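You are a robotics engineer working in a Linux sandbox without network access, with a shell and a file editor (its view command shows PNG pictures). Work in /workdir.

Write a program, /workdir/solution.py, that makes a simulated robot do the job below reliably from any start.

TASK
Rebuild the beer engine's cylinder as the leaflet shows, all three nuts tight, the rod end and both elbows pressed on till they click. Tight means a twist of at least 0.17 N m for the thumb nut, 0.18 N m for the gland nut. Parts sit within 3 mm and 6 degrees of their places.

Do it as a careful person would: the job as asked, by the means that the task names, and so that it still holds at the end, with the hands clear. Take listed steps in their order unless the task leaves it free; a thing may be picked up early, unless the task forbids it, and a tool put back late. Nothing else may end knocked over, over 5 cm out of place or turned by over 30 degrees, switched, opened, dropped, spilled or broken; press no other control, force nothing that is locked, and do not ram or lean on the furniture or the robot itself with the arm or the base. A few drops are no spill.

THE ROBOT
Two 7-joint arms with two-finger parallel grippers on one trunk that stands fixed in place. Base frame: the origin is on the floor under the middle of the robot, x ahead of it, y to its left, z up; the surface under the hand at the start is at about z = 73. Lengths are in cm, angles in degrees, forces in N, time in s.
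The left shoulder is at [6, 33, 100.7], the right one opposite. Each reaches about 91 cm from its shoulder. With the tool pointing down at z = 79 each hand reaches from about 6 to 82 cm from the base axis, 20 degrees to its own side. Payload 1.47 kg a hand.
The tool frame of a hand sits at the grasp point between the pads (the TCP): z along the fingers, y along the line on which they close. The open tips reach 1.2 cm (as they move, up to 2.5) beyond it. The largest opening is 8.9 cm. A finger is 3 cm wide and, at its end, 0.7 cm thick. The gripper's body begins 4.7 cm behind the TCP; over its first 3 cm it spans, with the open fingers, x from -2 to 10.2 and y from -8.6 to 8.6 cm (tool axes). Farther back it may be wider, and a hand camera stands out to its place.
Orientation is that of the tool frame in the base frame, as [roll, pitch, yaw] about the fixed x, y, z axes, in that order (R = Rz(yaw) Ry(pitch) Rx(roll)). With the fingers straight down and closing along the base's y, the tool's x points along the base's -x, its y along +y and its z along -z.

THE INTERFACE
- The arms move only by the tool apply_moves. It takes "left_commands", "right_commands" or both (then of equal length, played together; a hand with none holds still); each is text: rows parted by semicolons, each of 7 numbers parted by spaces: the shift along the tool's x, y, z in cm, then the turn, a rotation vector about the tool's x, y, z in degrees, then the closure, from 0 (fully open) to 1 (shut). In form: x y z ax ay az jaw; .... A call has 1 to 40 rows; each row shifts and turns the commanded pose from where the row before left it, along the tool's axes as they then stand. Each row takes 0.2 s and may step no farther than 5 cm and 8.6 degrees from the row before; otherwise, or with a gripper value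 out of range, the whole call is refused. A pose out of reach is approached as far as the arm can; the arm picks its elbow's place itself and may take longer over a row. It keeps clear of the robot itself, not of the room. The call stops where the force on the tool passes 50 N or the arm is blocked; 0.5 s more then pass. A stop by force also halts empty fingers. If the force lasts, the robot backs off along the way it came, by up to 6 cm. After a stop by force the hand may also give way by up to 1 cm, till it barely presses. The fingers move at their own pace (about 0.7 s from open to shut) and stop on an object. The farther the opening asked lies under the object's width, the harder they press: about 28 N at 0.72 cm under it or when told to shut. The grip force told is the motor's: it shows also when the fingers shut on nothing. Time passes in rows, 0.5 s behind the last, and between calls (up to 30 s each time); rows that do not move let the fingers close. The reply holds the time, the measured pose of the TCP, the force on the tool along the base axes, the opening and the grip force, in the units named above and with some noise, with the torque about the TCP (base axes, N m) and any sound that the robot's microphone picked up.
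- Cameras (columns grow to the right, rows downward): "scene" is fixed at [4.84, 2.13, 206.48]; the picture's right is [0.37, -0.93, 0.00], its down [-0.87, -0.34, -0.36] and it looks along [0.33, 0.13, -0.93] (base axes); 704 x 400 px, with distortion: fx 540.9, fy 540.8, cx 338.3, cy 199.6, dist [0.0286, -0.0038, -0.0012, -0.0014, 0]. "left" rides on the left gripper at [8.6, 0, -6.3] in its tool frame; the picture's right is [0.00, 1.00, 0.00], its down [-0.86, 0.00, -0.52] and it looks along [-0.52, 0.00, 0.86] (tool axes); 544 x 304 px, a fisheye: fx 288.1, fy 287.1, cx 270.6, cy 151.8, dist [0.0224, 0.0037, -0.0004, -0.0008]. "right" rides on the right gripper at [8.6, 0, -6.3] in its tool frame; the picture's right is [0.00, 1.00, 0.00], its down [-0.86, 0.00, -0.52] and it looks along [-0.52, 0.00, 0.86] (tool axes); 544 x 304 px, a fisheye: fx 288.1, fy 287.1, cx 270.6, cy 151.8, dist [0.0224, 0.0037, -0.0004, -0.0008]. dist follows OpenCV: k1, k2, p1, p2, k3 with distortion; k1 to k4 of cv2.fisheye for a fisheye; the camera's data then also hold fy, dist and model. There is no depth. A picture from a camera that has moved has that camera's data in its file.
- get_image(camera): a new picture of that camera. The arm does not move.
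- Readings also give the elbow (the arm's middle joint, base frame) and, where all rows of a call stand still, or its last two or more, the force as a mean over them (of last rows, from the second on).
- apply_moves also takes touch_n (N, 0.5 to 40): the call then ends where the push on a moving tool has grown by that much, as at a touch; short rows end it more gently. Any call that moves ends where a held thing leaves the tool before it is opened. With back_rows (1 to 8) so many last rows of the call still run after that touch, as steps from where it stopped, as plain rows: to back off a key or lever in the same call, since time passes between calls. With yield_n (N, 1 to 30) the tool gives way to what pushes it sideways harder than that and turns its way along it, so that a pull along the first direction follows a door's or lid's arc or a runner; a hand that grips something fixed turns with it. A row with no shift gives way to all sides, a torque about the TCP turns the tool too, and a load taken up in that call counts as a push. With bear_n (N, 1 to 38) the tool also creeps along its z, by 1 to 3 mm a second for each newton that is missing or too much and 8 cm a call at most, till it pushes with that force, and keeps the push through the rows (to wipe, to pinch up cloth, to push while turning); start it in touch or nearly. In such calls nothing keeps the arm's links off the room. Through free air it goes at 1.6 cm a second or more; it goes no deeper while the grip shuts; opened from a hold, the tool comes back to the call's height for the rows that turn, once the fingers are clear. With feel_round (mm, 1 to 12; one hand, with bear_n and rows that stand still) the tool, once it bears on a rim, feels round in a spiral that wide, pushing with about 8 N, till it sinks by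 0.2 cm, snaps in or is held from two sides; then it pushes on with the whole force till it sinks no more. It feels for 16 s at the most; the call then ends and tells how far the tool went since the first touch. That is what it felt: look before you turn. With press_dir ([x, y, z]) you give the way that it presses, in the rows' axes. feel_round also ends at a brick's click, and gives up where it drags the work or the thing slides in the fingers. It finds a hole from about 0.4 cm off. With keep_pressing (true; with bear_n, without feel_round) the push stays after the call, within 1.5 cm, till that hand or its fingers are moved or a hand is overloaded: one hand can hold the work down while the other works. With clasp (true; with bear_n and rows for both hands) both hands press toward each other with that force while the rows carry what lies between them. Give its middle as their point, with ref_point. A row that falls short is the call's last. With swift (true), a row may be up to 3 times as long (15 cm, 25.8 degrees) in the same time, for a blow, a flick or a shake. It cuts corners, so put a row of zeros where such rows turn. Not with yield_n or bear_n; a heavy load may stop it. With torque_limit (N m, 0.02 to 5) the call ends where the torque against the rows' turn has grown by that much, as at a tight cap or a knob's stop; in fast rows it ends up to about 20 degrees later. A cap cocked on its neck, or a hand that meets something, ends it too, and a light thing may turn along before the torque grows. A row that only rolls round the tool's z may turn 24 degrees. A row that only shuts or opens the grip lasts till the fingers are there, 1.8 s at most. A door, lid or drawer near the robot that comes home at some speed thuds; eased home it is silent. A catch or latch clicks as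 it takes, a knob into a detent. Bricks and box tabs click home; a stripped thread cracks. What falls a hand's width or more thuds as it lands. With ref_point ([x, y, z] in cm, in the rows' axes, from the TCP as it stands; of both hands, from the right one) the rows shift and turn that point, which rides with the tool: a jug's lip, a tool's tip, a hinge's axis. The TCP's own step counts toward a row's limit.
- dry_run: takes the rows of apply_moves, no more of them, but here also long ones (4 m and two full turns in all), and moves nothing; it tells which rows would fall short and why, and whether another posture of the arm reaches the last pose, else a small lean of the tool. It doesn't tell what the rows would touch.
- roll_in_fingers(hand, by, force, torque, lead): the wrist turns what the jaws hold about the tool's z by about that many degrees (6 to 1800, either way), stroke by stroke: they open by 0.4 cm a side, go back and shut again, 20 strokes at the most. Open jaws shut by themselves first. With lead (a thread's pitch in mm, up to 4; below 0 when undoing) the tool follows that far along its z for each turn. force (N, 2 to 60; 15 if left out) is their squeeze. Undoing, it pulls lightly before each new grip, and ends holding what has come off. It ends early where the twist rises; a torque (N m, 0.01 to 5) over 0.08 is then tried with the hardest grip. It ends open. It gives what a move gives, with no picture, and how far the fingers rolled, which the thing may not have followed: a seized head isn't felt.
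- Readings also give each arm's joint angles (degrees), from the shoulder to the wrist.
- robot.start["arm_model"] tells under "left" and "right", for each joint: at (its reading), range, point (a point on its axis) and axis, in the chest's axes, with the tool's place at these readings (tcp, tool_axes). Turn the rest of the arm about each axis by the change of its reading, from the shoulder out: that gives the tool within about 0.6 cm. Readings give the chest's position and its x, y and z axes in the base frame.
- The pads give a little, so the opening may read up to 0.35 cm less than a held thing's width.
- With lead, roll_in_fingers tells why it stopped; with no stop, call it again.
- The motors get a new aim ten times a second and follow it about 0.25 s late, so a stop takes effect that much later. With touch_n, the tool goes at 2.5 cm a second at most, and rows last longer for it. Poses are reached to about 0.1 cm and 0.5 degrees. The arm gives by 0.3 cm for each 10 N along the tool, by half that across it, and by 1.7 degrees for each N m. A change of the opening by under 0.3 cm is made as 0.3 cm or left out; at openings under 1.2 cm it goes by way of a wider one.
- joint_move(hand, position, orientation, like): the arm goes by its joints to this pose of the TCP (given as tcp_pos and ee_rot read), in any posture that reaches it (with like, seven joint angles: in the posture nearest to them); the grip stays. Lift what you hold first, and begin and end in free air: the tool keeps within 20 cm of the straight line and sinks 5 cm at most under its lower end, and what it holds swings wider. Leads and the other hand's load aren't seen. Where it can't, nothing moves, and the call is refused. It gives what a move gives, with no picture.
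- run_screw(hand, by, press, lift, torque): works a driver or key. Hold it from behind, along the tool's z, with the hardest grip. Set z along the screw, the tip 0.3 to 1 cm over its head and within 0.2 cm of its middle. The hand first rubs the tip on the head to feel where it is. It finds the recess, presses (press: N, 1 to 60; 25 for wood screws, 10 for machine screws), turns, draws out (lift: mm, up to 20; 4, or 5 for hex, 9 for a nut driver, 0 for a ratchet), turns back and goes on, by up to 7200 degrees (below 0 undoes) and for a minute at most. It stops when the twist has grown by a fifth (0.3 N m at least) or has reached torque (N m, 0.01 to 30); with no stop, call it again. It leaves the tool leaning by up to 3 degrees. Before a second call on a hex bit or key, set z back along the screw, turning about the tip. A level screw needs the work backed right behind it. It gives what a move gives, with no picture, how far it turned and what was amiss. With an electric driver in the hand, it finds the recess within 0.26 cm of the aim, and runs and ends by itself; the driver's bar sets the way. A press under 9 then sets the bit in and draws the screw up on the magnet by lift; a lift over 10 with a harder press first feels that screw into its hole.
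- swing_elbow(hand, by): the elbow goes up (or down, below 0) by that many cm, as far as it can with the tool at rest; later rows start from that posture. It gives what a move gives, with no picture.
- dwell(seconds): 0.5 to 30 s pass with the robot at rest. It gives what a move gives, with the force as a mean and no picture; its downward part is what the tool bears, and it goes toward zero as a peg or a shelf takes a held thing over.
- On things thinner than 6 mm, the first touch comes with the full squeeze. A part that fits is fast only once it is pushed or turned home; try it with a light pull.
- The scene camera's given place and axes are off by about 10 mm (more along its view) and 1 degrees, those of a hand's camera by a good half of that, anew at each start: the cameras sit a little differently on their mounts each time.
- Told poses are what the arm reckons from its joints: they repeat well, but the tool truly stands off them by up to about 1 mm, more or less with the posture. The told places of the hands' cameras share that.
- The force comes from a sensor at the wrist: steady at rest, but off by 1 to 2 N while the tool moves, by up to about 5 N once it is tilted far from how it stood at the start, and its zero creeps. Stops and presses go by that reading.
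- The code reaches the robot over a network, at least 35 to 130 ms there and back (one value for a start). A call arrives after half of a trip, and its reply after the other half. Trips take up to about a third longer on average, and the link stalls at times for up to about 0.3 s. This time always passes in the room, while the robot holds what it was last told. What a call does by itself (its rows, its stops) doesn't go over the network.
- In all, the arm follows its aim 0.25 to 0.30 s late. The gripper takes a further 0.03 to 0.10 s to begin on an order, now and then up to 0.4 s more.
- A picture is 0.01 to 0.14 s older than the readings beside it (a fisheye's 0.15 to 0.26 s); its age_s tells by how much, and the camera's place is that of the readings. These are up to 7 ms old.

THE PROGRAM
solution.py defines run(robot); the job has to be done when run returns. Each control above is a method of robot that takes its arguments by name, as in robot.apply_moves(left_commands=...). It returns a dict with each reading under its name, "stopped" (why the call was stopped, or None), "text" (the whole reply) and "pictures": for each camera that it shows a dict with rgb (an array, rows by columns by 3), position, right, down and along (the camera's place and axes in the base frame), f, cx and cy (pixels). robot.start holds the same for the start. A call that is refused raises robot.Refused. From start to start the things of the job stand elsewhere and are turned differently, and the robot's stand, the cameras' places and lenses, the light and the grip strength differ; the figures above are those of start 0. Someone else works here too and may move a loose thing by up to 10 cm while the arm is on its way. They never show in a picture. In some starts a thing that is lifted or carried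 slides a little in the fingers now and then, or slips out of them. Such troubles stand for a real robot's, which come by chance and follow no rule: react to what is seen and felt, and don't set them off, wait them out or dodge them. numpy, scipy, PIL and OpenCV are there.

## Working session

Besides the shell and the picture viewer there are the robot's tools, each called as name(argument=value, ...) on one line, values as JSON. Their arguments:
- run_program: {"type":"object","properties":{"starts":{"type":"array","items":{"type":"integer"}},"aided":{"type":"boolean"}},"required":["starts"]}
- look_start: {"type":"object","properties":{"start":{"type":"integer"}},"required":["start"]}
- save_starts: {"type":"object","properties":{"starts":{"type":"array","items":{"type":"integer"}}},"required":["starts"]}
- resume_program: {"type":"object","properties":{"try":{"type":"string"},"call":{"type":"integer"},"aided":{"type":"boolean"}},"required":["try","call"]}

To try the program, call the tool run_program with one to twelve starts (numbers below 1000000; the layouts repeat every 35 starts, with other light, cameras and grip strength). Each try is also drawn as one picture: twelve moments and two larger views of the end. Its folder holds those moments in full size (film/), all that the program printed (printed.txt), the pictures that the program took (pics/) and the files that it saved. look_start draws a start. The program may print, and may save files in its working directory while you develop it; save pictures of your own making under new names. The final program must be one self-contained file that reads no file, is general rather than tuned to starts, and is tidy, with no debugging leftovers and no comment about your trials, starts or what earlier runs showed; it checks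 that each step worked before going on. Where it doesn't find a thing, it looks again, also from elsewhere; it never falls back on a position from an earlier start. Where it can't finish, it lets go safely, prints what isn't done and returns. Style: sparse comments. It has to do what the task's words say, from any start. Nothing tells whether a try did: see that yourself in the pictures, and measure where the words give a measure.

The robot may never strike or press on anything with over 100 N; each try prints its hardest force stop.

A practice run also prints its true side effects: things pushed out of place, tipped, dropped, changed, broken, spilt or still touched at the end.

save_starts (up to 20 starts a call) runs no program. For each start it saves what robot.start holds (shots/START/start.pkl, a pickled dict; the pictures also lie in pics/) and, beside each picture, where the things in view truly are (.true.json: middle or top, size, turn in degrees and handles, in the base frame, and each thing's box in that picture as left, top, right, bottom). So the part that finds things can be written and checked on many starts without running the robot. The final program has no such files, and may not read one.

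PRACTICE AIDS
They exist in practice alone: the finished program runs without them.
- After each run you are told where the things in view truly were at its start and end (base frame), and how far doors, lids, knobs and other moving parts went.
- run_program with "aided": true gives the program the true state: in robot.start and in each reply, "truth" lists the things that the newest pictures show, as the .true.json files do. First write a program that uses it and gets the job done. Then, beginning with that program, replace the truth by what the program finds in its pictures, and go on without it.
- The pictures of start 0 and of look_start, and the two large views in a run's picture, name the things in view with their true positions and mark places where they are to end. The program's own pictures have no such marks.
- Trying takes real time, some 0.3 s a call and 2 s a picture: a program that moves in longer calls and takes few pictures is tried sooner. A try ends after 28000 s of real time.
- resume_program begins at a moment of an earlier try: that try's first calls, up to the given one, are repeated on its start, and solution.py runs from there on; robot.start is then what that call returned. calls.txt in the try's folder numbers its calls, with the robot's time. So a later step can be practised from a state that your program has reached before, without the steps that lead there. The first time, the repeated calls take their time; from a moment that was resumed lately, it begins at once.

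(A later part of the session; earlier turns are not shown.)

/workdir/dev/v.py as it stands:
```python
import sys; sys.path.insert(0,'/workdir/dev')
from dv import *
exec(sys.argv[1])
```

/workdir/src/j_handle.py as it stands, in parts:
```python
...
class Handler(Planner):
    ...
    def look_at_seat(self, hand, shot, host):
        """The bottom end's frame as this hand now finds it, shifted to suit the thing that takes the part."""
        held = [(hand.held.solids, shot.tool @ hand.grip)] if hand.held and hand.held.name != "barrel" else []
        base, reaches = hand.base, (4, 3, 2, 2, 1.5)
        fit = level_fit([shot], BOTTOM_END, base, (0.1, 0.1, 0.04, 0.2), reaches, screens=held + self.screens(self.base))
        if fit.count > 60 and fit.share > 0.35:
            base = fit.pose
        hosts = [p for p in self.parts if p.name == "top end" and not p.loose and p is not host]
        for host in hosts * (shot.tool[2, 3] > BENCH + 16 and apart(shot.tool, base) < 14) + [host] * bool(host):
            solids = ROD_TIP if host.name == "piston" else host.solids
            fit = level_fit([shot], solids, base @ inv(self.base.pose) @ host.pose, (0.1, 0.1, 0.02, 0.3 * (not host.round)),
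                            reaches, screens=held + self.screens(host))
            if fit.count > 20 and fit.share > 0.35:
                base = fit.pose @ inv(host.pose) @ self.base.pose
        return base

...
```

run_program(starts=[70,71,72,73,74,75,76,77,78,79,80,81], aided=true)

```text
start 70: the program ran to its end; ended at 134 s after 63 calls; force stops 0; side effects: none; picture: runs/024_start70/film.png
truly, at the start (base frame, cm): inlet valve middle [47.2, 40.0, 74.4], turned -147.0 degrees; barrel seal middle [41.7, 14.6, 73.3], turned 73.0 degrees; barrel seal middle [57.6, 29.6, 73.3], turned -148.0 degrees; cylinder barrel middle [51.0, 47.3, 78.9], turned 37.0 degrees; piston middle [47.3, 28.6, 83.5], turned -165.0 degrees; piston flap middle [65.4, 31.6, 73.4], turned -110.0 degrees; top end middle [64.4, -8.3, 75.2], turned -97.0 degrees; rod seal middle [41.6, 36.3, 73.5], turned -23.0 degrees; thumb nut middle [52.0, -2.4, 73.9], turned -12.0 degrees; thumb nut middle [67.3, 16.7, 73.9], turned -175.0 degrees; gland nut middle [39.5, -9.5, 74.0], turned -113.0 degrees; rod end middle [42.1, 7.8, 73.9], turned 0.0 degrees; inlet elbow middle [40.5, -18.8, 73.7], turned -121.0 degrees; outlet elbow middle [31.6, 30.3, 73.7], turned 5.0 degrees
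truly, at the end (base frame, cm): inlet valve middle [47.2, 40.0, 74.4], turned -147.0 degrees; barrel seal middle [41.7, 14.6, 73.3], turned 73.0 degrees; barrel seal middle [57.6, 29.6, 73.3], turned -148.0 degrees; cylinder barrel middle [51.0, 47.3, 78.9], turned 37.0 degrees; piston middle [47.3, 28.6, 83.5], turned -165.0 degrees; piston flap middle [65.4, 31.6, 73.4], turned -110.0 degrees; top end middle [64.4, -8.3, 75.2], turned -97.0 degrees; rod seal middle [41.6, 36.3, 73.5], turned -23.0 degrees; thumb nut middle [52.0, -2.4, 73.9], turned -12.0 degrees; thumb nut middle [67.3, 16.7, 73.9], turned -175.0 degrees; gland nut middle [39.5, -9.5, 74.0], turned -113.0 degrees; rod end middle [42.1, 7.8, 73.9], turned 0.0 degrees; inlet elbow middle [40.5, -18.8, 73.7], turned -121.0 degrees; outlet elbow middle [31.6, 30.3, 73.7], turned 5.0 degrees; blue stopper middle [46.3, -58.5, 76.4], turned 90.0 degrees; red stopper middle [46.3, -64.5, 76.4], turned 90.0 degrees
<run_path>.Trouble: not found: top end, inlet elbow, barrel seal, barrel seal, thumb nut, thumb nut, gland nut, rod end
real 238 cpu 35

start 71: the program ran to its end; ended at 113 s after 50 calls; force stops 0; side effects: cyl seal is still touched; picture: runs/024_start71/film.png
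truly, at the start (base frame, cm): inlet valve middle [44.7, 12.3, 74.4], turned -113.0 degrees; barrel seal middle [39.6, 33.7, 73.3], turned -111.0 degrees; barrel seal middle [44.5, 46.1, 73.3], turned -141.0 degrees; cylinder barrel middle [73.3, 16.9, 78.9], turned 74.0 degrees; piston middle [60.2, 34.0, 83.5], turned -117.0 degrees; piston flap middle [54.7, 48.2, 73.4], turned 40.0 degrees; top end middle [71.4, -4.7, 75.2], turned -89.0 degrees; rod seal middle [54.8, 40.1, 73.5], turned -126.0 degrees; thumb nut middle [53.8, 1.5, 73.9], turned 150.0 degrees; thumb nut middle [76.6, 10.4, 73.9], turned -164.0 degrees; gland nut middle [60.6, 0.8, 74.0], turned 48.0 degrees; rod end middle [46.1, 24.4, 73.9], turned 153.0 degrees; inlet elbow middle [57.9, -6.4, 73.7], turned 34.0 degrees; outlet elbow middle [44.8, 41.3, 73.7], turned 155.0 degrees
truly, at the end (base frame, cm): inlet valve middle [44.7, 12.3, 74.4], turned -113.0 degrees; barrel seal middle [60.7, 17.0, 78.5], turned 145.0 degrees; barrel seal middle [44.5, 46.1, 73.3], turned -141.0 degrees; cylinder barrel middle [73.3, 16.9, 78.9], turned 74.0 degrees; piston middle [60.2, 34.0, 83.5], turned -117.0 degrees; piston flap middle [54.7, 48.2, 73.4], turned 40.0 degrees; top end middle [71.4, -4.7, 75.2], turned -89.0 degrees; rod seal middle [54.8, 40.1, 73.5], turned -126.0 degrees; thumb nut middle [53.8, 1.5, 73.9], turned 150.0 degrees; thumb nut middle [76.6, 10.4, 73.9], turned -164.0 degrees; gland nut middle [60.6, 0.8, 74.0], turned 48.0 degrees; rod end middle [46.1, 24.4, 73.9], turned 153.0 degrees; inlet elbow middle [57.9, -6.4, 73.7], turned 34.0 degrees; outlet elbow middle [44.8, 41.3, 73.7], turned 155.0 degrees; cylinder leaflet middle [91.0, 17.3, 86.3], turned -87.0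 degrees; blue stopper middle [51.3, -53.5, 76.4], turned 90.0 degrees
TypeError: can't multiply sequence by non-int of type 'numpy.bool'
real 215 cpu 25

start 72: the program ran to its end; ended at 89 s after 36 calls; force stops 0; side effects: cyl seal is still touched; picture: runs/024_start72/film.png
truly, at the start (base frame, cm): inlet valve middle [55.7, -53.2, 74.4], turned -31.0 degrees; barrel seal middle [68.4, -28.6, 73.3], turned -131.0 degrees; barrel seal middle [83.9, -29.0, 73.3], turned 157.0 degrees; cylinder barrel middle [67.7, -2.0, 78.9], turned 38.0 degrees; piston middle [58.6, -14.7, 83.5], turned -4.0 degrees; piston flap middle [66.1, -51.8, 73.4], turned 79.0 degrees; top end middle [39.6, -52.5, 75.2], turned -137.0 degrees; rod seal middle [60.5, -25.8, 73.5], turned 96.0 degrees; thumb nut middle [64.6, -58.1, 73.9], turned -115.0 degrees; thumb nut middle [34.0, -45.0, 73.9], turned -118.0 degrees; gland nut middle [55.7, -23.1, 74.0], turned -48.0 degrees; rod end middle [55.0, -61.4, 73.9], turned -92.0 degrees; inlet elbow middle [38.6, -36.8, 73.7], turned 166.0 degrees; outlet elbow middle [23.2, -45.6, 73.7], turned 4.0 degrees
truly, at the end (base frame, cm): inlet valve middle [55.7, -53.2, 74.4], turned -31.0 degrees; barrel seal middle [58.5, -41.6, 78.5], turned -86.0 degrees; barrel seal middle [83.9, -29.0, 73.3], turned 157.0 degrees; cylinder barrel middle [67.7, -2.0, 78.9], turned 38.0 degrees; piston middle [58.6, -14.7, 83.5], turned -4.0 degrees; piston flap middle [66.1, -51.8, 73.4], turned 79.0 degrees; top end middle [39.6, -52.5, 75.2], turned -137.0 degrees; rod seal middle [60.5, -25.8, 73.5], turned 96.0 degrees; thumb nut middle [64.6, -58.1, 73.9], turned -115.0 degrees; thumb nut middle [34.0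, -45.0, 73.9], turned -118.0 degrees; gland nut middle [55.7, -23.1, 74.0], turned -48.0 degrees; rod end middle [55.0, -61.4, 73.9], turned -92.0 degrees; inlet elbow middle [38.6, -36.8, 73.7], turned 166.0 degrees; outlet elbow middle [23.2, -45.6, 73.7], turned 4.0 degrees; cylinder leaflet middle [79.7, -63.5, 86.3], turned -133.0 degrees
TypeError: can't multiply sequence by non-int of type 'numpy.bool'
real 205 cpu 24

start 73: the program ran to its end; ended at 109 s after 50 calls; force stops 0; side effects: cyl outlet is still touched; picture: runs/024_start73/film.png
truly, at the start (base frame, cm): inlet valve middle [47.4, -0.5, 75.0], turned 146.0 degrees; barrel seal middle [47.5, 8.5, 73.3], turned -67.0 degrees; barrel seal middle [38.1, 25.1, 73.3], turned 81.0 degrees; cylinder barrel middle [62.2, 28.1, 78.9], turned 26.0 degrees; piston middle [63.7, -2.4, 83.5], turned -145.0 degrees; piston flap middle [29.8, 5.4, 73.4], turned 6.0 degrees; top end middle [58.1, -26.2, 75.2], turned -110.0 degrees; rod seal middle [65.6, 8.1, 73.5], turned 85.0 degrees; thumb nut middle [60.6, -13.5, 73.9], turned -75.0 degrees; thumb nut middle [38.5, -19.5, 73.9], turned 151.0 degrees; gland nut middle [39.7, -26.9, 74.0], turned 27.0 degrees; rod end middle [40.8, -35.5, 73.9], turned -149.0 degrees; inlet elbow middle [45.8, -19.7, 73.7], turned 33.0 degrees; outlet elbow middle [27.1, 5.7, 74.2], turned 170.0 degrees
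truly, at the end (base frame, cm): inlet valve middle [47.4, -0.5, 75.0], turned 146.0 degrees; barrel seal middle [47.5, 8.5, 73.3], turned -67.0 degrees; barrel seal middle [38.1, 25.1, 73.3], turned 81.0 degrees; cylinder barrel middle [62.2, 28.1, 78.9], turned 26.0 degrees; piston middle [63.7, -2.4, 83.5], turned -145.0 degrees; piston flap middle [29.8, 5.4, 73.4], turned 6.0 degrees; top end middle [58.1, -26.2, 75.2], turned -110.0 degrees; rod seal middle [65.6, 8.1, 73.5], turned 85.0 degrees; thumb nut middle [60.6, -13.5, 73.9], turned -75.0 degrees; thumb nut middle [38.5, -19.5, 73.9], turned 151.0 degrees; gland nut middle [39.7, -26.9, 74.0], turned 27.0 degrees; rod end middle [40.8, -35.5, 73.9], turned -149.0 degrees; inlet elbow middle [45.8, -19.7, 73.7], turned 33.0 degrees; outlet elbow middle [52.9, 19.9, 76.0], turned -26.0 degrees; cylinder leaflet middle [81.6, -8.0, 86.3], turned -84.0 degrees
TypeError: can't multiply sequence by non-int of type 'numpy.bool'
real 215 cpu 25

start 74: the program ran to its end; ended at 161 s after 74 calls; force stops 0; side effects: cyl seal is still touched; picture: runs/024_start74/film.png
truly, at the start (base frame, cm): inlet valve middle [48.8, -31.8, 74.4], turned 110.0 degrees; barrel seal middle [47.5, 11.3, 73.3], turned -67.0 degrees; barrel seal middle [60.0, 32.8, 73.3], turned -138.0 degrees; cylinder barrel middle [49.0, 37.6, 78.9], turned 39.0 degrees; piston middle [64.7, 16.0, 83.5], turned -22.0 degrees; piston flap middle [53.1, 20.4, 73.4], turned -9.0 degrees; top end middle [70.1, -21.6, 75.2], turned 77.0 degrees; rod seal middle [52.6, 26.3, 73.5], turned 135.0 degrees; thumb nut middle [49.0, -20.8, 73.9], turned 12.0 degrees; thumb nut middle [58.4, -18.0, 73.9], turned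 -140.0 degrees; gland nut middle [65.4, 7.7, 74.0], turned 80.0 degrees; rod end middle [52.3, -15.4, 73.9], turned -47.0 degrees; inlet elbow middle [56.1, -33.6, 73.7], turned -49.0 degrees; outlet elbow middle [54.0, 3.0, 74.3], turned -78.0 degrees
truly, at the end (base frame, cm): inlet valve middle [48.8, -31.8, 74.4], turned 110.0 degrees; barrel seal middle [60.7, -2.9, 78.5], turned -128.0 degrees; barrel seal middle [60.0, 32.8, 73.3], turned -138.0 degrees; cylinder barrel middle [49.0, 37.6, 78.9], turned 39.0 degrees; piston middle [64.7, 16.0, 83.5], turned -22.0 degrees; piston flap middle [53.1, 20.4, 73.4], turned -9.0 degrees; top end middle [70.1, -21.6, 75.2], turned 77.0 degrees; thumb nut middle [49.0, -20.8, 73.9], turned 12.0 degrees; thumb nut middle [58.4, -18.0, 73.9], turned -140.0 degrees; gland nut middle [65.4, 7.7, 74.0], turned 80.0 degrees; rod end middle [52.3, -15.4, 73.9], turned -47.0 degrees; inlet elbow middle [56.1, -33.6, 73.7], turned -49.0 degrees; outlet elbow middle [54.0, 3.0, 74.3], turned -78.0 degrees; cylinder leaflet middle [92.5, -5.5, 86.3], turned -76.0 degrees
TypeError: can't multiply sequence by non-int of type 'numpy.bool'
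real 259 cpu 26

start 75: the program ran to its end; ended at 110 s after 49 calls; force stops 0; side effects: cyl seal is still touched; picture: runs/024_start75/film.png
truly, at the start (base frame, cm): inlet valve middle [74.5, 24.5, 74.4], turned 147.0 degrees; barrel seal middle [53.2, 1.2, 73.3], turned 34.0 degrees; barrel seal middle [55.0, 12.0, 73.3], turned 84.0 degrees; cylinder barrel middle [77.2, 17.0, 78.9], turned 148.0 degrees; piston middle [67.1, 28.1, 83.5], turned -30.0 degrees; piston flap middle [76.7, -15.0, 73.4], turned -152.0 degrees; top end middle [61.1, -21.5, 75.2], turned 148.0 degrees; rod seal middle [61.9, 15.2, 73.5], turned -5.0 degrees; thumb nut middle [47.9, -20.9, 73.9], turned 154.0 degrees; thumb nut middle [46.2, -16.2, 73.9], turned 99.0 degrees; gland nut middle [47.4, -28.0, 74.0], turned -171.0 degrees; rod end middle [52.1, -9.3, 73.9], turned -128.0 degrees; inlet elbow middle [65.4, 16.5, 73.7], turned 163.0 degrees; outlet elbow middle [72.0, 11.3, 73.7], turned 104.0 degrees
truly, at the end (base frame, cm): inlet valve middle [74.5, 24.5, 74.4], turned 147.0 degrees; barrel seal middle [65.9, -3.0, 78.5], turned 139.0 degrees; barrel seal middle [55.0, 12.0, 73.3], turned 84.0 degrees; cylinder barrel middle [77.2, 17.0, 78.9], turned 148.0 degrees; piston middle [67.1, 28.1, 83.5], turned -30.0 degrees; piston flap middle [76.7, -15.0, 73.4], turned -152.0 degrees; top end middle [61.1, -21.5, 75.2], turned 148.0 degrees; rod seal middle [61.9, 15.2, 73.5], turned -5.0 degrees; thumb nut middle [47.9, -20.9, 73.9], turned 154.0 degrees; thumb nut middle [46.2, -16.2, 73.9], turned 99.0 degrees; gland nut middle [47.4, -28.0, 74.0], turned -171.0 degrees; rod end middle [52.1, -9.3, 73.9], turned -128.0 degrees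; inlet elbow middle [65.4, 16.5, 73.7], turned 163.0 degrees; outlet elbow middle [72.0, 11.3, 73.7], turned 104.0 degrees; cylinder leaflet middle [96.6, -3.6, 86.3], turned -102.0 degrees
TypeError: can't multiply sequence by non-int of type 'numpy.bool'
real 226 cpu 30

start 76: the program ran to its end; ended at 121 s after 50 calls; force stops 0; side effects: cyl outlet is still touched; picture: runs/024_start76/film.png
truly, at the start (base frame, cm): inlet valve middle [47.3, 42.8, 74.4], turned -122.0 degrees; barrel seal middle [57.7, -3.4, 73.3], turned 21.0 degrees; barrel seal middle [47.5, 34.1, 73.3], turned 35.0 degrees; cylinder barrel middle [70.3, 23.1, 78.9], turned 165.0 degrees; piston middle [66.3, 34.3, 83.5], turned -59.0 degrees; piston flap middle [78.5, 32.7, 73.4], turned -165.0 degrees; top end middle [75.1, -0.3, 75.2], turned -170.0 degrees; rod seal middle [79.7, 21.5, 73.5], turned 61.0 degrees; thumb nut middle [50.4, -3.8, 73.9], turned 68.0 degrees; thumb nut middle [52.9, 16.7, 73.9], turned 118.0 degrees; gland nut middle [51.2, 24.6, 74.0], turned -52.0 degrees; rod end middle [59.2, -14.2, 73.9], turned -92.0 degrees; inlet elbow middle [77.9, 20.2, 73.7], turned -37.0 degrees; outlet elbow middle [74.1, 13.5, 73.7], turned 160.0 degrees
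truly, at the end (base frame, cm): inlet valve middle [47.3, 42.8, 74.4], turned -122.0 degrees; barrel seal middle [57.7, -3.4, 73.3], turned 21.0 degrees; barrel seal middle [47.5, 34.1, 73.3], turned 35.0 degrees; cylinder barrel middle [70.3, 23.1, 78.9], turned 165.0 degrees; piston middle [66.3, 34.3, 83.5], turned -59.0 degrees; piston flap middle [78.5, 32.7, 73.4], turned -165.0 degrees; top end middle [75.1, -0.3, 75.2], turned -170.0 degrees; rod seal middle [79.7, 21.5, 73.5], turned 61.0 degrees; thumb nut middle [50.4, -3.8, 73.9], turned 68.0 degrees; thumb nut middle [52.9, 16.7, 73.9], turned 118.0 degrees; gland nut middle [51.2, 24.6, 74.0], turned -52.0 degrees; rod end middle [59.2, -14.2, 73.9], turned -92.0 degrees; inlet elbow middle [77.9, 20.2, 73.7], turned -37.0 degrees; outlet elbow middle [47.7, -13.9, 75.5], turned 121.0 degrees; blue stopper middle [56.3, -58.5, 76.4], turned 90.0 degrees
TypeError: can't multiply sequence by non-int of type 'numpy.bool'
real 222 cpu 30

start 77: the program ran to its end; ended at 119 s after 51 calls; force stops 0; side effects: cyl seal is still touched; picture: runs/024_start77/film.png
truly, at the start (base frame, cm): inlet valve middle [47.7, 28.3, 74.4], turned 89.0 degrees; barrel seal middle [62.5, 46.1, 73.3], turned -163.0 degrees; barrel seal middle [64.3, 34.3, 73.3], turned -176.0 degrees; cylinder barrel middle [54.6, 22.5, 78.9], turned 75.0 degrees; piston middle [47.1, 10.7, 83.5], turned 85.0 degrees; piston flap middle [42.7, 32.8, 73.4], turned 177.0 degrees; top end middle [68.0, -2.3, 75.2], turned -107.0 degrees; rod seal middle [66.4, 25.3, 73.5], turned 70.0 degrees; thumb nut middle [48.3, -12.9, 73.9], turned 124.0 degrees; thumb nut middle [71.1, 14.8, 73.9], turned 76.0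 degrees; gland nut middle [39.0, -3.9, 74.0], turned 128.0 degrees; rod end middle [49.9, -6.4, 73.9], turned -137.0 degrees; inlet elbow middle [71.8, 22.7, 73.7], turned 124.0 degrees; outlet elbow middle [51.2, 1.5, 73.7], turned -34.0 degrees
truly, at the end (base frame, cm): inlet valve middle [47.7, 28.3, 74.4], turned 89.0 degrees; barrel seal middle [62.5, 46.1, 73.3], turned -163.0 degrees; barrel seal middle [60.8, 12.0, 78.5], turned 94.0 degrees; cylinder barrel middle [54.6, 22.5, 78.9], turned 75.0 degrees; piston middle [47.1, 10.7, 83.5], turned 85.0 degrees; piston flap middle [42.7, 32.8, 73.4], turned 177.0 degrees; top end middle [68.0, -2.3, 75.2], turned -107.0 degrees; rod seal middle [66.4, 25.3, 73.5], turned 70.0 degrees; thumb nut middle [48.3, -12.9, 73.9], turned 124.0 degrees; thumb nut middle [71.1, 14.8, 73.9], turned 76.0 degrees; gland nut middle [39.0, -3.9, 74.0], turned 128.0 degrees; rod end middle [49.9, -6.4, 73.9], turned -137.0 degrees; inlet elbow middle [71.8, 22.7, 73.7], turned 124.0 degrees; outlet elbow middle [51.2, 1.5, 73.7], turned -34.0 degrees; cylinder leaflet middle [90.9, 10.6, 86.3], turned -82.0 degrees; blue stopper middle [51.3, -58.5, 76.4], turned 90.0 degrees
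TypeError: can't multiply sequence by non-int of type 'numpy.bool'
real 220 cpu 24

start 78: the program ran to its end; ended at 113 s after 50 calls; force stops 0; side effects: cyl seal is still touched; picture: runs/024_start78/film.png
truly, at the start (base frame, cm): inlet valve middle [47.9, 17.5, 74.4], turned 31.0 degrees; barrel seal middle [54.1, 35.6, 73.3], turned 137.0 degrees; barrel seal middle [50.0, 24.8, 73.3], turned 38.0 degrees; cylinder barrel middle [66.6, 39.6, 78.9], turned -30.0 degrees; piston middle [45.4, 37.1, 83.5], turned -91.0 degrees; piston flap middle [42.3, 30.4, 73.4], turned -167.0 degrees; top end middle [65.6, -5.6, 75.2], turned -54.0 degrees; rod seal middle [54.3, 42.2, 73.5], turned 87.0 degrees; thumb nut middle [54.7, -15.2, 73.9], turned -69.0 degrees; thumb nut middle [36.6, 1.0, 73.9], turned -15.0 degrees; gland nut middle [43.3, -3.7, 74.0], turned -149.0 degrees; rod end middle [53.3, -0.9, 73.9], turned -52.0 degrees; inlet elbow middle [67.8, 19.5, 73.9], turned 58.0 degrees; outlet elbow middle [36.2, -8.4, 73.7], turned -86.0 degrees
truly, at the end (base frame, cm): inlet valve middle [47.9, 17.5, 74.4], turned 31.0 degrees; barrel seal middle [54.1, 35.6, 73.3], turned 137.0 degrees; barrel seal middle [60.8, 12.0, 78.6], turned -37.0 degrees; cylinder barrel middle [66.6, 39.6, 78.9], turned -30.0 degrees; piston middle [45.4, 37.1, 83.5], turned -91.0 degrees; piston flap middle [42.3, 30.4, 73.4], turned -167.0 degrees; top end middle [65.6, -5.6, 75.2], turned -54.0 degrees; rod seal middle [54.3, 42.2, 73.5], turned 87.0 degrees; thumb nut middle [54.7, -15.2, 73.9], turned -69.0 degrees; gland nut middle [43.3, -3.7, 74.0], turned -149.0 degrees; rod end middle [53.3, -0.9, 73.9], turned -52.0 degrees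; inlet elbow middle [67.8, 19.5, 73.9], turned 58.0 degrees; outlet elbow middle [36.2, -8.4, 73.7], turned -86.0 degrees; cylinder leaflet middle [86.9, 11.6, 86.3], turned -90.0 degrees; blue stopper middle [51.3, -58.5, 76.4], turned 90.0 degrees
TypeError: can't multiply sequence by non-int of type 'numpy.bool'
real 225 cpu 27

start 79: the program ran to its end; ended at 114 s after 50 calls; force stops 0; side effects: cyl outlet is still touched; picture: runs/024_start79/film.png
truly, at the start (base frame, cm): inlet valve middle [52.3, 32.2, 74.4], turned 177.0 degrees; barrel seal middle [68.6, 27.6, 73.3], turned 130.0 degrees; barrel seal middle [54.6, 25.3, 73.3], turned -157.0 degrees; cylinder barrel middle [77.6, 26.6, 78.9], turned -81.0 degrees; piston middle [68.2, 47.5, 83.5], turned 180.0 degrees; piston flap middle [54.1, 9.0, 73.4], turned -68.0 degrees; top end middle [58.5, -7.0, 75.2], turned -110.0 degrees; rod seal middle [76.9, 32.8, 73.5], turned 118.0 degrees; thumb nut middle [43.7, -0.9, 73.9], turned 174.0 degrees; thumb nut middle [46.7, -14.4, 73.9], turned -128.0 degrees; gland nut middle [70.9, -6.2, 74.0], turned -43.0 degrees; rod end middle [45.5, -5.3, 73.9], turned 170.0 degrees; inlet elbow middle [40.9, 38.5, 73.7], turned -176.0 degrees; outlet elbow middle [75.8, 16.7, 73.7], turned -45.0 degrees
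truly, at the end (base frame, cm): inlet valve middle [52.3, 32.2, 74.4], turned 177.0 degrees; barrel seal middle [68.6, 27.6, 73.3], turned 130.0 degrees; barrel seal middle [54.6, 25.3, 73.3], turned -157.0 degrees; cylinder barrel middle [77.6, 26.6, 78.9], turned -81.0 degrees; piston middle [68.2, 47.5, 83.5], turned 180.0 degrees; piston flap middle [54.1, 9.0, 73.4], turned -68.0 degrees; top end middle [58.5, -7.0, 75.2], turned -110.0 degrees; rod seal middle [76.9, 32.8, 73.5], turned 118.0 degrees; thumb nut middle [43.7, -0.9, 73.9], turned 174.0 degrees; thumb nut middle [46.7, -14.4, 73.9], turned -128.0 degrees; gland nut middle [70.9, -6.2, 74.0], turned -43.0 degrees; rod end middle [45.5, -5.3, 73.9], turned 170.0 degrees; inlet elbow middle [40.9, 38.5, 73.7], turned -176.0 degrees; outlet elbow middle [53.8, 46.1, 75.4], turned -31.0 degrees
TypeError: can't multiply sequence by non-int of type 'numpy.bool'
real 224 cpu 28

start 80: the program ran to its end; ended at 138 s after 66 calls; force stops 0; side effects: cyl outlet is still touched; picture: runs/024_start80/film.png
truly, at the start (base frame, cm): inlet valve middle [52.0, 17.0, 74.4], turned 132.0 degrees; barrel seal middle [36.2, 34.8, 73.3], turned -23.0 degrees; barrel seal middle [47.4, 25.7, 73.3], turned -82.0 degrees; cylinder barrel middle [56.3, 29.2, 78.9], turned -68.0 degrees; piston middle [59.7, 19.0, 83.5], turned 103.0 degrees; piston flap middle [56.1, 7.4, 73.4], turned -14.0 degrees; top end middle [56.5, -18.5, 75.2], turned -172.0 degrees; rod seal middle [69.6, -2.0, 73.5], turned 39.0 degrees; thumb nut middle [42.4, -7.8, 73.9], turned 64.0 degrees; thumb nut middle [68.3, -12.8, 73.9], turned -138.0 degrees; gland nut middle [33.3, -23.5, 74.0], turned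 -118.0 degrees; rod end middle [44.2, -14.9, 73.9], turned 161.0 degrees; inlet elbow middle [42.6, -22.8, 73.7], turned 126.0 degrees; outlet elbow middle [58.6, 7.6, 73.9], turned 56.0 degrees
truly, at the end (base frame, cm): inlet valve middle [52.0, 17.0, 74.4], turned 132.0 degrees; barrel seal middle [36.2, 34.8, 73.3], turned -23.0 degrees; barrel seal middle [47.4, 25.7, 73.3], turned -82.0 degrees; cylinder barrel middle [56.3, 29.2, 78.9], turned -68.0 degrees; piston middle [59.7, 19.0, 83.5], turned 103.0 degrees; piston flap middle [56.1, 7.4, 73.4], turned -14.0 degrees; top end middle [56.5, -18.5, 75.2], turned -172.0 degrees; rod seal middle [69.6, -2.0, 73.5], turned 39.0 degrees; thumb nut middle [42.4, -7.8, 73.9], turned 64.0 degrees; thumb nut middle [68.3, -12.8, 73.9], turned -138.0 degrees; gland nut middle [33.3, -23.5, 74.0], turned -118.0 degrees; rod end middle [44.2, -14.9, 73.9], turned 161.0 degrees; inlet elbow middle [42.6, -22.8, 73.7], turned 126.0 degrees; outlet elbow middle [39.9, 14.9, 75.7], turned 28.0 degrees
TypeError: can't multiply sequence by non-int of type 'numpy.bool'
real 248 cpu 31

start 81: the program ran to its end; ended at 182 s after 84 calls; force stops 0; side effects: cyl seal on the floor; picture: runs/024_start81/film.png
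truly, at the start (base frame, cm): inlet valve middle [58.1, 36.8, 74.4], turned 73.0 degrees; barrel seal middle [52.3, 14.9, 73.3], turned 146.0 degrees; barrel seal middle [56.9, 28.8, 73.3], turned -103.0 degrees; cylinder barrel middle [64.3, 20.2, 78.9], turned 161.0 degrees; piston middle [67.3, 36.1, 83.5], turned -77.0 degrees; piston flap middle [65.6, 28.1, 73.4], turned 8.0 degrees; top end middle [64.9, -12.7, 75.2], turned 126.0 degrees; rod seal middle [77.7, 40.3, 73.5], turned -87.0 degrees; thumb nut middle [52.5, -7.9, 73.9], turned 65.0 degrees; thumb nut middle [49.1, -19.4, 73.9], turned 109.0 degrees; gland nut middle [51.3, 4.5, 74.0], turned -133.0 degrees; rod end middle [44.0, -8.3, 73.9], turned -57.0 degrees; inlet elbow middle [51.1, 19.4, 73.7], turned -115.0 degrees; outlet elbow middle [44.8, -12.6, 73.7], turned -14.0 degrees
truly, at the end (base frame, cm): inlet valve middle [58.1, 36.8, 74.4], turned 73.0 degrees; barrel seal middle [29.2, 9.1, 0.3], turned 42.0 degrees; barrel seal middle [56.9, 28.8, 73.3], turned -103.0 degrees; cylinder barrel middle [64.3, 20.2, 78.9], turned 161.0 degrees; piston middle [67.3, 36.1, 83.5], turned -77.0 degrees; piston flap middle [65.6, 28.1, 73.4], turned 8.0 degrees; top end middle [64.9, -12.7, 75.2], turned 126.0 degrees; rod seal middle [77.7, 40.3, 73.5], turned -87.0 degrees; thumb nut middle [52.5, -7.9, 73.9], turned 65.0 degrees; thumb nut middle [49.1, -19.4, 73.9], turned 109.0 degrees; gland nut middle [51.3, 4.5, 74.0], turned -133.0 degrees; rod end middle [44.0, -8.3, 73.9], turned -57.0 degrees; inlet elbow middle [51.1, 19.4, 73.7], turned -115.0 degrees; outlet elbow middle [44.8, -12.6, 73.7], turned -14.0 degrees; cylinder leaflet middle [94.2, 6.7, 86.3], turned -94.0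 degrees
lower_seal: the left hand was stopped on its way: stopped in row 13 (left hand): the held thing left the tool; the commanded pose is now the measured one
<run_path>.Trouble: not found: barrel seal
real 271 cpu 28
```

```bash
cd /workdir && sed -i 's/for host in hosts \* (shot.tool\[2, 3\] > BENCH + 16 and apart(shot.tool, base) < 14) + \[host\] \* bool(host):/for host in hosts * bool(shot.tool[2, 3] > BENCH + 16 and apart(shot.tool, base) < 14) + [host] * bool(host):/' src/j_handle.py; for k in 74 80 81; do echo "--$k"; grep -v "^  \|Traceback\|Error" runs/024_start$k/notes.txt | cut -c1-170 | head -20; done; python3 dev/v.py "
log=load_log(81)
n=[i for i,x in enumerate(log) if isinstance(x[2],dict) and x[2].get('stopped')][0]
calls(81,n-3,n+3,'left'); truths(81,'barrel seal',n-3,n+5)
print(log[n][2]['text'][-300:])
rows=np.array([r.split() for r in log[n][1]['left_commands'].split(';')],float); T=pose_of(log[n-1][2],'left')
for r in rows: T=T@frame(r[:3],turn(r[3:6])); print(T[:3,3].round(1),end=' ')
"
```

```text
--74
[63] sought [('piston flap', array([-7.6, 23.4,  0.3]), 2, '(-7.7,23.3,0.0-0.8 y-9 t0)')]
[63] == state 00
[63] # lower_seal
[63] move barrel seal left p0 w0.9 s3.7 
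[66]   fit refit [ 0.01 -0.04 -0.   -0.   -0.    0.  ] n 273 share 0.84
[68]   fit refit [ 0.01 -0.02 -0.    0.01  0.01  0.  ] n 283 share 0.66
[68]   fit refit [-0.    0.01 -0.    0.01  0.01  0.  ] n 556 share 0.74
[71] close True 0.91 27.6 err [-0.06  0.04  0.05] tilt 0/0
[74]   fit look_at_hold [-0.03  0.01 -0.02  0.16  0.  ] n 185 share 0.39
[74]   fit look_at_hold [-0.18  0.   -0.02 -1.82  0.  ] n 168 share 0.57
[74] hold err [-0.05 -0.21  0.06] tilt 0/2
[74]   fit look_at_seat [ 0.01  0.02  0.07 -0.06] n 813 share 0.77

[74] !! real 259 cpu 26
--80
[42]   fit refit [ 0.23  0.09 -0.   -0.02  0.02 -2.23] n 99 share 0.73
[44]   fit refit [ 0.05  0.06  0.   -0.03 -0.08 -2.14] n 118 share 0.62
[44]   fit refit [-0.05 -0.04 -0.   -0.05 -0.02  2.17] n 218 share 0.59
[46]   ~ stopped in row 2: TOUCH
[47] close False 3.92 0.1 
[50]   fit refit [ 0.04 -0.02 -0.   -0.02  0.06  0.05] n 99 share 0.72
[52]   fit refit [ 0.    0.06  0.   -0.01  0.03 -1.65] n 110 share 0.65
[52]   fit refit [-0.02 -0.04  0.   -0.06  0.1   2.01] n 208 share 0.62
[54]   ~ stopped in row 10: TOUCH
[55] close False 4.43 0.1 
[58]   fit refit [-0.17 -0.11  0.    0.03 -0.01  0.95] n 95 share 0.67
[60]   fit refit [ 0.01 -0.07  0.   -0.02  0.02 -0.18] n 107 share 0.53
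[60]   fit refit [-0.01  0.06  0.   -0.01  0.03 -0.04] n 201 share 0.58
[63] close True 3.24 27.3 err [ 0.07 -0.01  0.2 ] tilt 99/90
[66]   fit look_at_hold [ 0.   -0.    0.    0.   -0.11] n 81 share 0.48
[66]   fit look_at_hold [ 0.25 -0.   -0.33  1.69 -1.22] n 78 share 0.65
[66] hold err [-0.12  0.02 -0.06] tilt 99/88
[66]   fit look_at_seat [0. 0. 0. 0.] n 0 share 0.00

[66] !! real 248 cpu 31
--81
[38] == state 00
[38] # lower_seal
[38] move barrel seal left p0 w0.9 s3.7 
[42]   fit refit [-0.05  0.01  0.    0.    0.01  0.  ] n 256 share 0.88
[44]   fit refit [-0.01  0.02 -0.    0.01 -0.    0.  ] n 269 share 0.74
[44]   fit refit [ 0.01 -0.01  0.    0.01 -0.01  0.  ] n 526 share 0.79
[47] close True 0.89 28.1 err [-0.16 -0.05  0.05] tilt 0/0
[49]   ~ heard: thud | stopped in row 13: the held thing left the tool; the commanded pose is now the measured one
[49] !! lower_seal: the left hand was stopped on its way: stopped in row 13 (left hand): the held thing left the tool; the commanded pose is now the measured one
[50]   ~ heard: thud
<run_path>.Trouble: the left hand was stopped on its way: stopped in row 13 (left hand): the held thing left the tool; the commanded pose is now the measured one

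During handling of the above exception, another exception occurred:

<run_path>.Trouble: not found: barrel seal

[84] !! <run_path>.Trouble: not found: barrel seal
[84] !! real 271 cpu 28
46 apply 14 {'touch_n': 4} [52.18 12.39 75.57] [-179.9    0.1   -0.1] op 2.08 0.1 F [0.1, -0.2, 0.1] M [0.04, 0.02, 0.0] 
47 apply 1  [52.18 12.38 75.68] [-179.9    0.1    0.4] op 0.89 28.1 F [-0.1, -0.2, 0.1] M [0.03, -0.01, 0.0] 
48 apply 7  [52.21 12.4  78.63] [-179.9    0.1    0.4] op 0.89 27.8 F [0.0, 0.0, -0.3] M [0.02, -0.01, 0.01] 
49 apply 25  [58.24  9.55 98.98] [180.    0.  -48.3] op 0.0 22.3 F [0.2, -0.4, -0.2] M [0.07, 0.03, 0.0] STOP
50 apply 3  [58.21  9.55 98.98] [-179.9    0.   -48.1] op 0.0 23.2 F [0.2, -0.4, -0.1] M [0.08, 0.04, 0.0] 
51 apply 1  [58.21  9.55 98.97] [-179.9    0.   -48.1] op 2.08 0.0 F [0.2, -0.3, -0.1] M [0.06, 0.04, 0.0] 
52 apply 5 {'touch_n': 10} [ 58.2    9.55 102.02] [-179.9    0.   -48.1] op 2.08 0.2 F [0.2, -0.4, -0.4] M [0.07, 0.02, -0.01] 
46 apply_moves [([52.3, 14.9, 73.3], 146.0, 0), ([56.9, 28.8, 73.3], -103.0, 0)]
47 apply_moves [([52.1, 14.8, 73.4], 149.0, 0), ([56.9, 28.8, 73.3], -103.0, 0)]
48 apply_moves [([52.2, 14.8, 76.3], 149.0, 0), ([56.9, 28.8, 73.3], -103.0, 0)]
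49 apply_moves [([36.3, 10.2, 76.3], 22.0, 94), ([56.9, 28.8, 73.3], -103.0, 0)]
50 apply_moves [([21.2, 4.0, 7.5], 20.0, 90), ([56.9, 28.8, 73.3], -103.0, 0)]
51 apply_moves [([30.1, 7.7, 2.9], 81.0, 69), ([56.9, 28.8, 73.3], -103.0, 0)]
52 apply_moves [([29.2, 9.1, 0.3], 42.0, 0), ([56.9, 28.8, 73.3], -103.0, 0)]
9.31, 124.32]
left joints allow a turn about the tool's z of: [150.0, -230.0]
chest position: [0.01, 0.0, 100.71]
chest axes: [[1.0, 0.0, -0.0001], [0.0, 1.0, 0.0], [0.0001, 0.0, 1.0]]
heard: thud
stopped in row 13 (left hand): the held thing left the tool; the commanded pose is now the measured one
[52.2 12.4 82. ] [52.2 12.4 85.4] [52.2 12.4 88.8] [52.2 12.4 92.2] [52.2 12.4 95.6] [52.2 12.4 99. ] [53.1 12.  99. ] [54.1 11.5 99. ] [55.  11.1 99. ] [55.9 10.6 99. ] [56.9 10.2 99. ] [57.8  9.7 99. ] [58.7  9.3 99. ] [59.6  8.9 99. ] [60.6  8.4 99. ] [61.5  8.  99. ] [62.4  7.6 99. ] [63.4  7.1 99. ] [63.3  7.1 95.4] [63.4  7.1 91.7] [63.3  7.1 88.1] [63.4  7.1 84.5] [63.3  7.1 80.8] [63.3  7.1 80.8] [63.3  7.1 80.8] 
```

```bash
cd /workdir && python3 dev/v.py "
show_pics(70,lo=0,hi=36,f=0.6)"; cp /tmp/m.png /tmp/a.png
```

```text
(no output)
```

View /tmp/a.png

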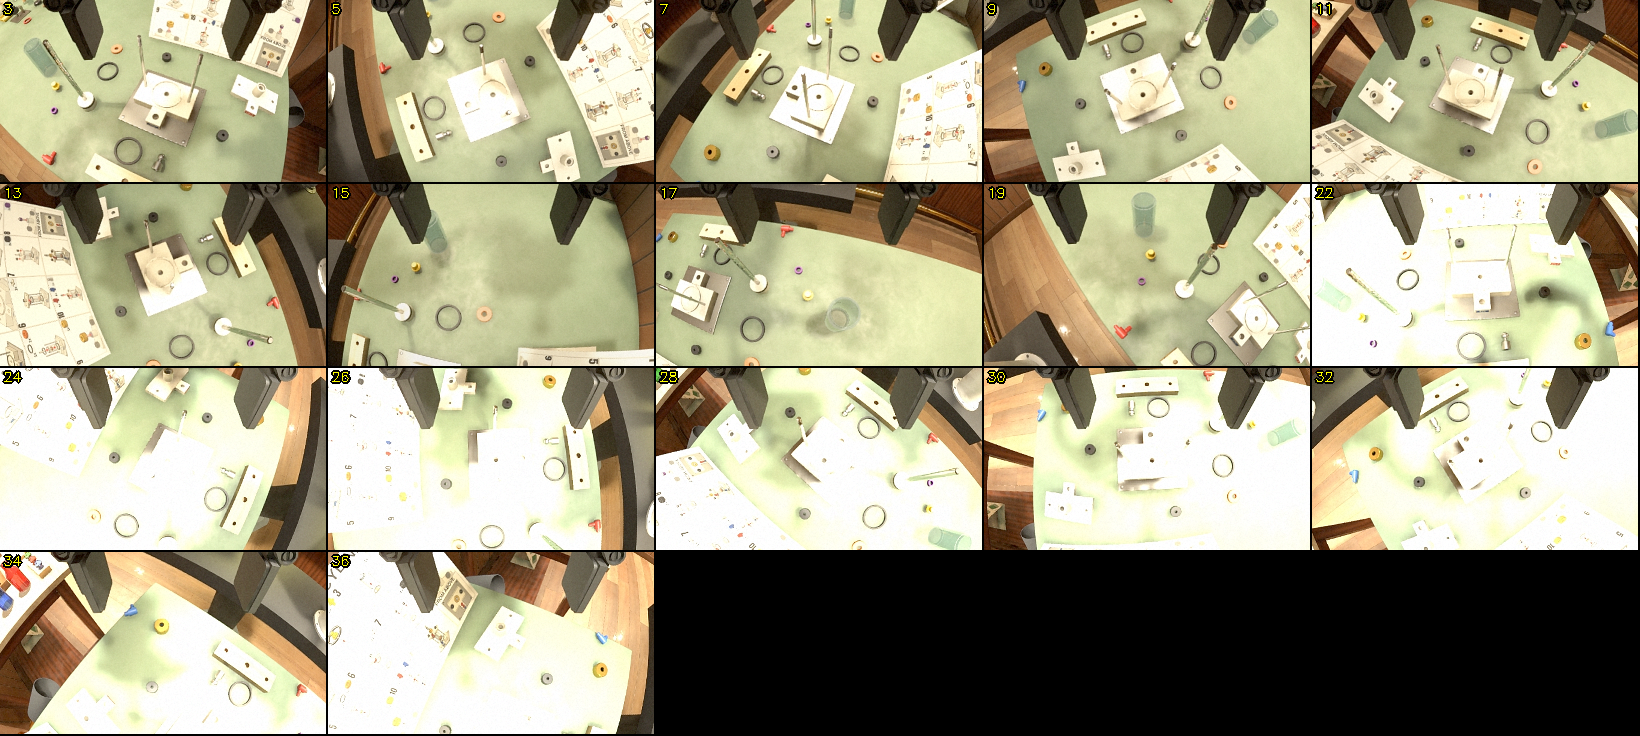

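```bash
cd /workdir && python3 dev/v.py "
def st(rgb):
    c=rgb[60:250,100:450].reshape(-1,3).astype(float); return np.median(c,0).astype(int), (c[:,1]>=250).mean()
for k in list(range(36,48))+list(range(70,82)):
    log=pickle.load(open(sorted(glob.glob(f'/workdir/runs/*_start{k}'))[0]+'/log.pkl','rb')); o={}
    for n,kw,r in log:
        if n=='get_image': o.setdefault(kw['camera'],[]).append(st(r['pictures'][kw['camera']]['rgb']))
    print(k,*[f'{c[0]}: {np.median([a for a,b in v[:7]],0).astype(int)} {np.mean([b for a,b in v[:7]]):.2f} |' for c,v in o.items() if c!='scene'], 'scene',st(log[0][2]['pictures']['scene']['rgb'])[0])
"
```

```text
36 l: [134 129  86] 0.00 | r: [124 124  86] 0.01 | scene [114 117  79]
37 r: [110 114  85] 0.01 | scene [ 95 102  75]
38 l: [139 139  95] 0.05 | r: [113 116  81] 0.00 | scene [126 135  95]
39 l: [180 181 129] 0.14 | r: [165 166 118] 0.10 | scene [154 147 102]
40 l: [114 114  80] 0.00 | r: [105 113  83] 0.00 | scene [116 113  75]
41 l: [182 186 135] 0.13 | r: [196 184 129] 0.13 | scene [150 147 102]
42 l: [183 184 136] 0.13 | r: [175 171 122] 0.11 | scene [127 130  87]
43 l: [171 170 127] 0.02 | r: [171 176 132] 0.11 | scene [108 112  82]
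44 l: [185 188 141] 0.11 | r: [143 138  98] 0.00 | scene [154 155 111]
45 l: [156 159 112] 0.04 | r: [187 188 133] 0.16 | scene [117 125  85]
46 l: [176 185 137] 0.18 | r: [153 155 114] 0.06 | scene [144 142  99]
47 r: [135 137  95] 0.00 | scene [119 119  80]
70 l: [179 183 129] 0.12 | r: [253 254 232] 0.68 | scene [149 149 101]
71 l: [111 116  86] 0.01 | r: [128 127  91] 0.03 | scene [103 104  72]
72 r: [108 111  76] 0.00 | scene [112 117  81]
73 l: [140 141  99] 0.03 | r: [133 136  96] 0.02 | scene [138 143  99]
74 l: [194 194 142] 0.14 | r: [184 183 130] 0.12 | scene [176 165 119]
75 l: [136 136  95] 0.00 | r: [152 146 101] 0.05 | scene [127 128  89]
76 l: [174 175 123] 0.07 | r: [184 181 130] 0.18 | scene [162 169 122]
77 l: [180 177 130] 0.08 | r: [172 165 118] 0.05 | scene [208 197 143]
78 l: [162 166 117] 0.00 | r: [142 143 100] 0.00 | scene [154 156 108]
79 l: [177 180 137] 0.08 | r: [181 157 110] 0.04 | scene [155 153 111]
80 l: [136 139 100] 0.04 | r: [122 128  94] 0.02 | scene [114 118  84]
81 l: [187 189 135] 0.10 | r: [209 212 156] 0.22 | scene [192 195 139]
```

save_starts(starts=[105,140,175,210,245,280,315,350,385,420,455,490,525,560,595,630,665,700,735,770])

```text
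shots/105: start.pkl, pics/000_scene.true.json, pics/000_right.true.json, pics/000_left.true.json
shots/140: start.pkl, pics/000_scene.true.json, pics/000_right.true.json, pics/000_left.true.json
shots/175: start.pkl, pics/000_scene.true.json, pics/000_right.true.json, pics/000_left.true.json
shots/210: start.pkl, pics/000_scene.true.json, pics/000_right.true.json, pics/000_left.true.json
shots/245: start.pkl, pics/000_scene.true.json, pics/000_right.true.json, pics/000_left.true.json
shots/280: start.pkl, pics/000_scene.true.json, pics/000_right.true.json, pics/000_left.true.json
shots/315: start.pkl, pics/000_scene.true.json, pics/000_right.true.json, pics/000_left.true.json
shots/350: start.pkl, pics/000_scene.true.json, pics/000_right.true.json, pics/000_left.true.json
shots/385: start.pkl, pics/000_scene.true.json, pics/000_right.true.json, pics/000_left.true.json
shots/420: start.pkl, pics/000_scene.true.json, pics/000_right.true.json, pics/000_left.true.json
shots/455: start.pkl, pics/000_scene.true.json, pics/000_right.true.json, pics/000_left.true.json
shots/490: start.pkl, pics/000_scene.true.json, pics/000_right.true.json, pics/000_left.true.json
shots/525: start.pkl, pics/000_scene.true.json, pics/000_right.true.json, pics/000_left.true.json
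shots/560: start.pkl, pics/000_scene.true.json, pics/000_right.true.json, pics/000_left.true.json
shots/595: start.pkl, pics/000_scene.true.json, pics/000_right.true.json, pics/000_left.true.json
shots/630: start.pkl, pics/000_scene.true.json, pics/000_right.true.json, pics/000_left.true.json
shots/665: start.pkl, pics/000_scene.true.json, pics/000_right.true.json, pics/000_left.true.json
shots/700: start.pkl, pics/000_scene.true.json, pics/000_right.true.json, pics/000_left.true.json
shots/735: start.pkl, pics/000_scene.true.json, pics/000_right.true.json, pics/000_left.true.json
shots/770: start.pkl, pics/000_scene.true.json, pics/000_right.true.json, pics/000_left.true.json
```

```bash
cd /workdir && python3 dev/v.py "
ims=[];labs=[]
for k in [0]+list(range(105,771,35)):
    s=pickle.load(open(f'shots/{k}/start.pkl','rb'))
    im=np.hstack([cv2.resize(s['pictures'][c]['rgb'][::-1,::-1,::-1],None,fx=.4,fy=.4,interpolation=cv2.INTER_AREA) for c in HANDS]); ims.append(im); labs.append(k)
log=load_log(70); s=log[0][2]
ims.append(np.hstack([cv2.resize(s['pictures'][c]['rgb'][::-1,::-1,::-1],None,fx=.4,fy=.4,interpolation=cv2.INTER_AREA) for c in HANDS])); labs.append(70)
tile(ims,width=1800,labels=labs)
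print({k:v for k,v in log[22][2]['pictures']['right'].items() if k!='rgb'}); print(log[22][2]['text'][:300])
"
```

```text
{'position': array([ 37.34,  13.07, 107.9 ]), 'right': array([0.048, 0.999, 0.002]), 'down': array([ 0.859, -0.043,  0.51 ]), 'along': array([ 0.51 , -0.023, -0.86 ]), 'f': 288.1, 'cx': 270.6, 'cy': 151.8, 'fy': 287.1, 'dist': array([ 0.022,  0.004, -0.   , -0.001]), 'model': 'fisheye', 'age_s': 0.207}
taken
```

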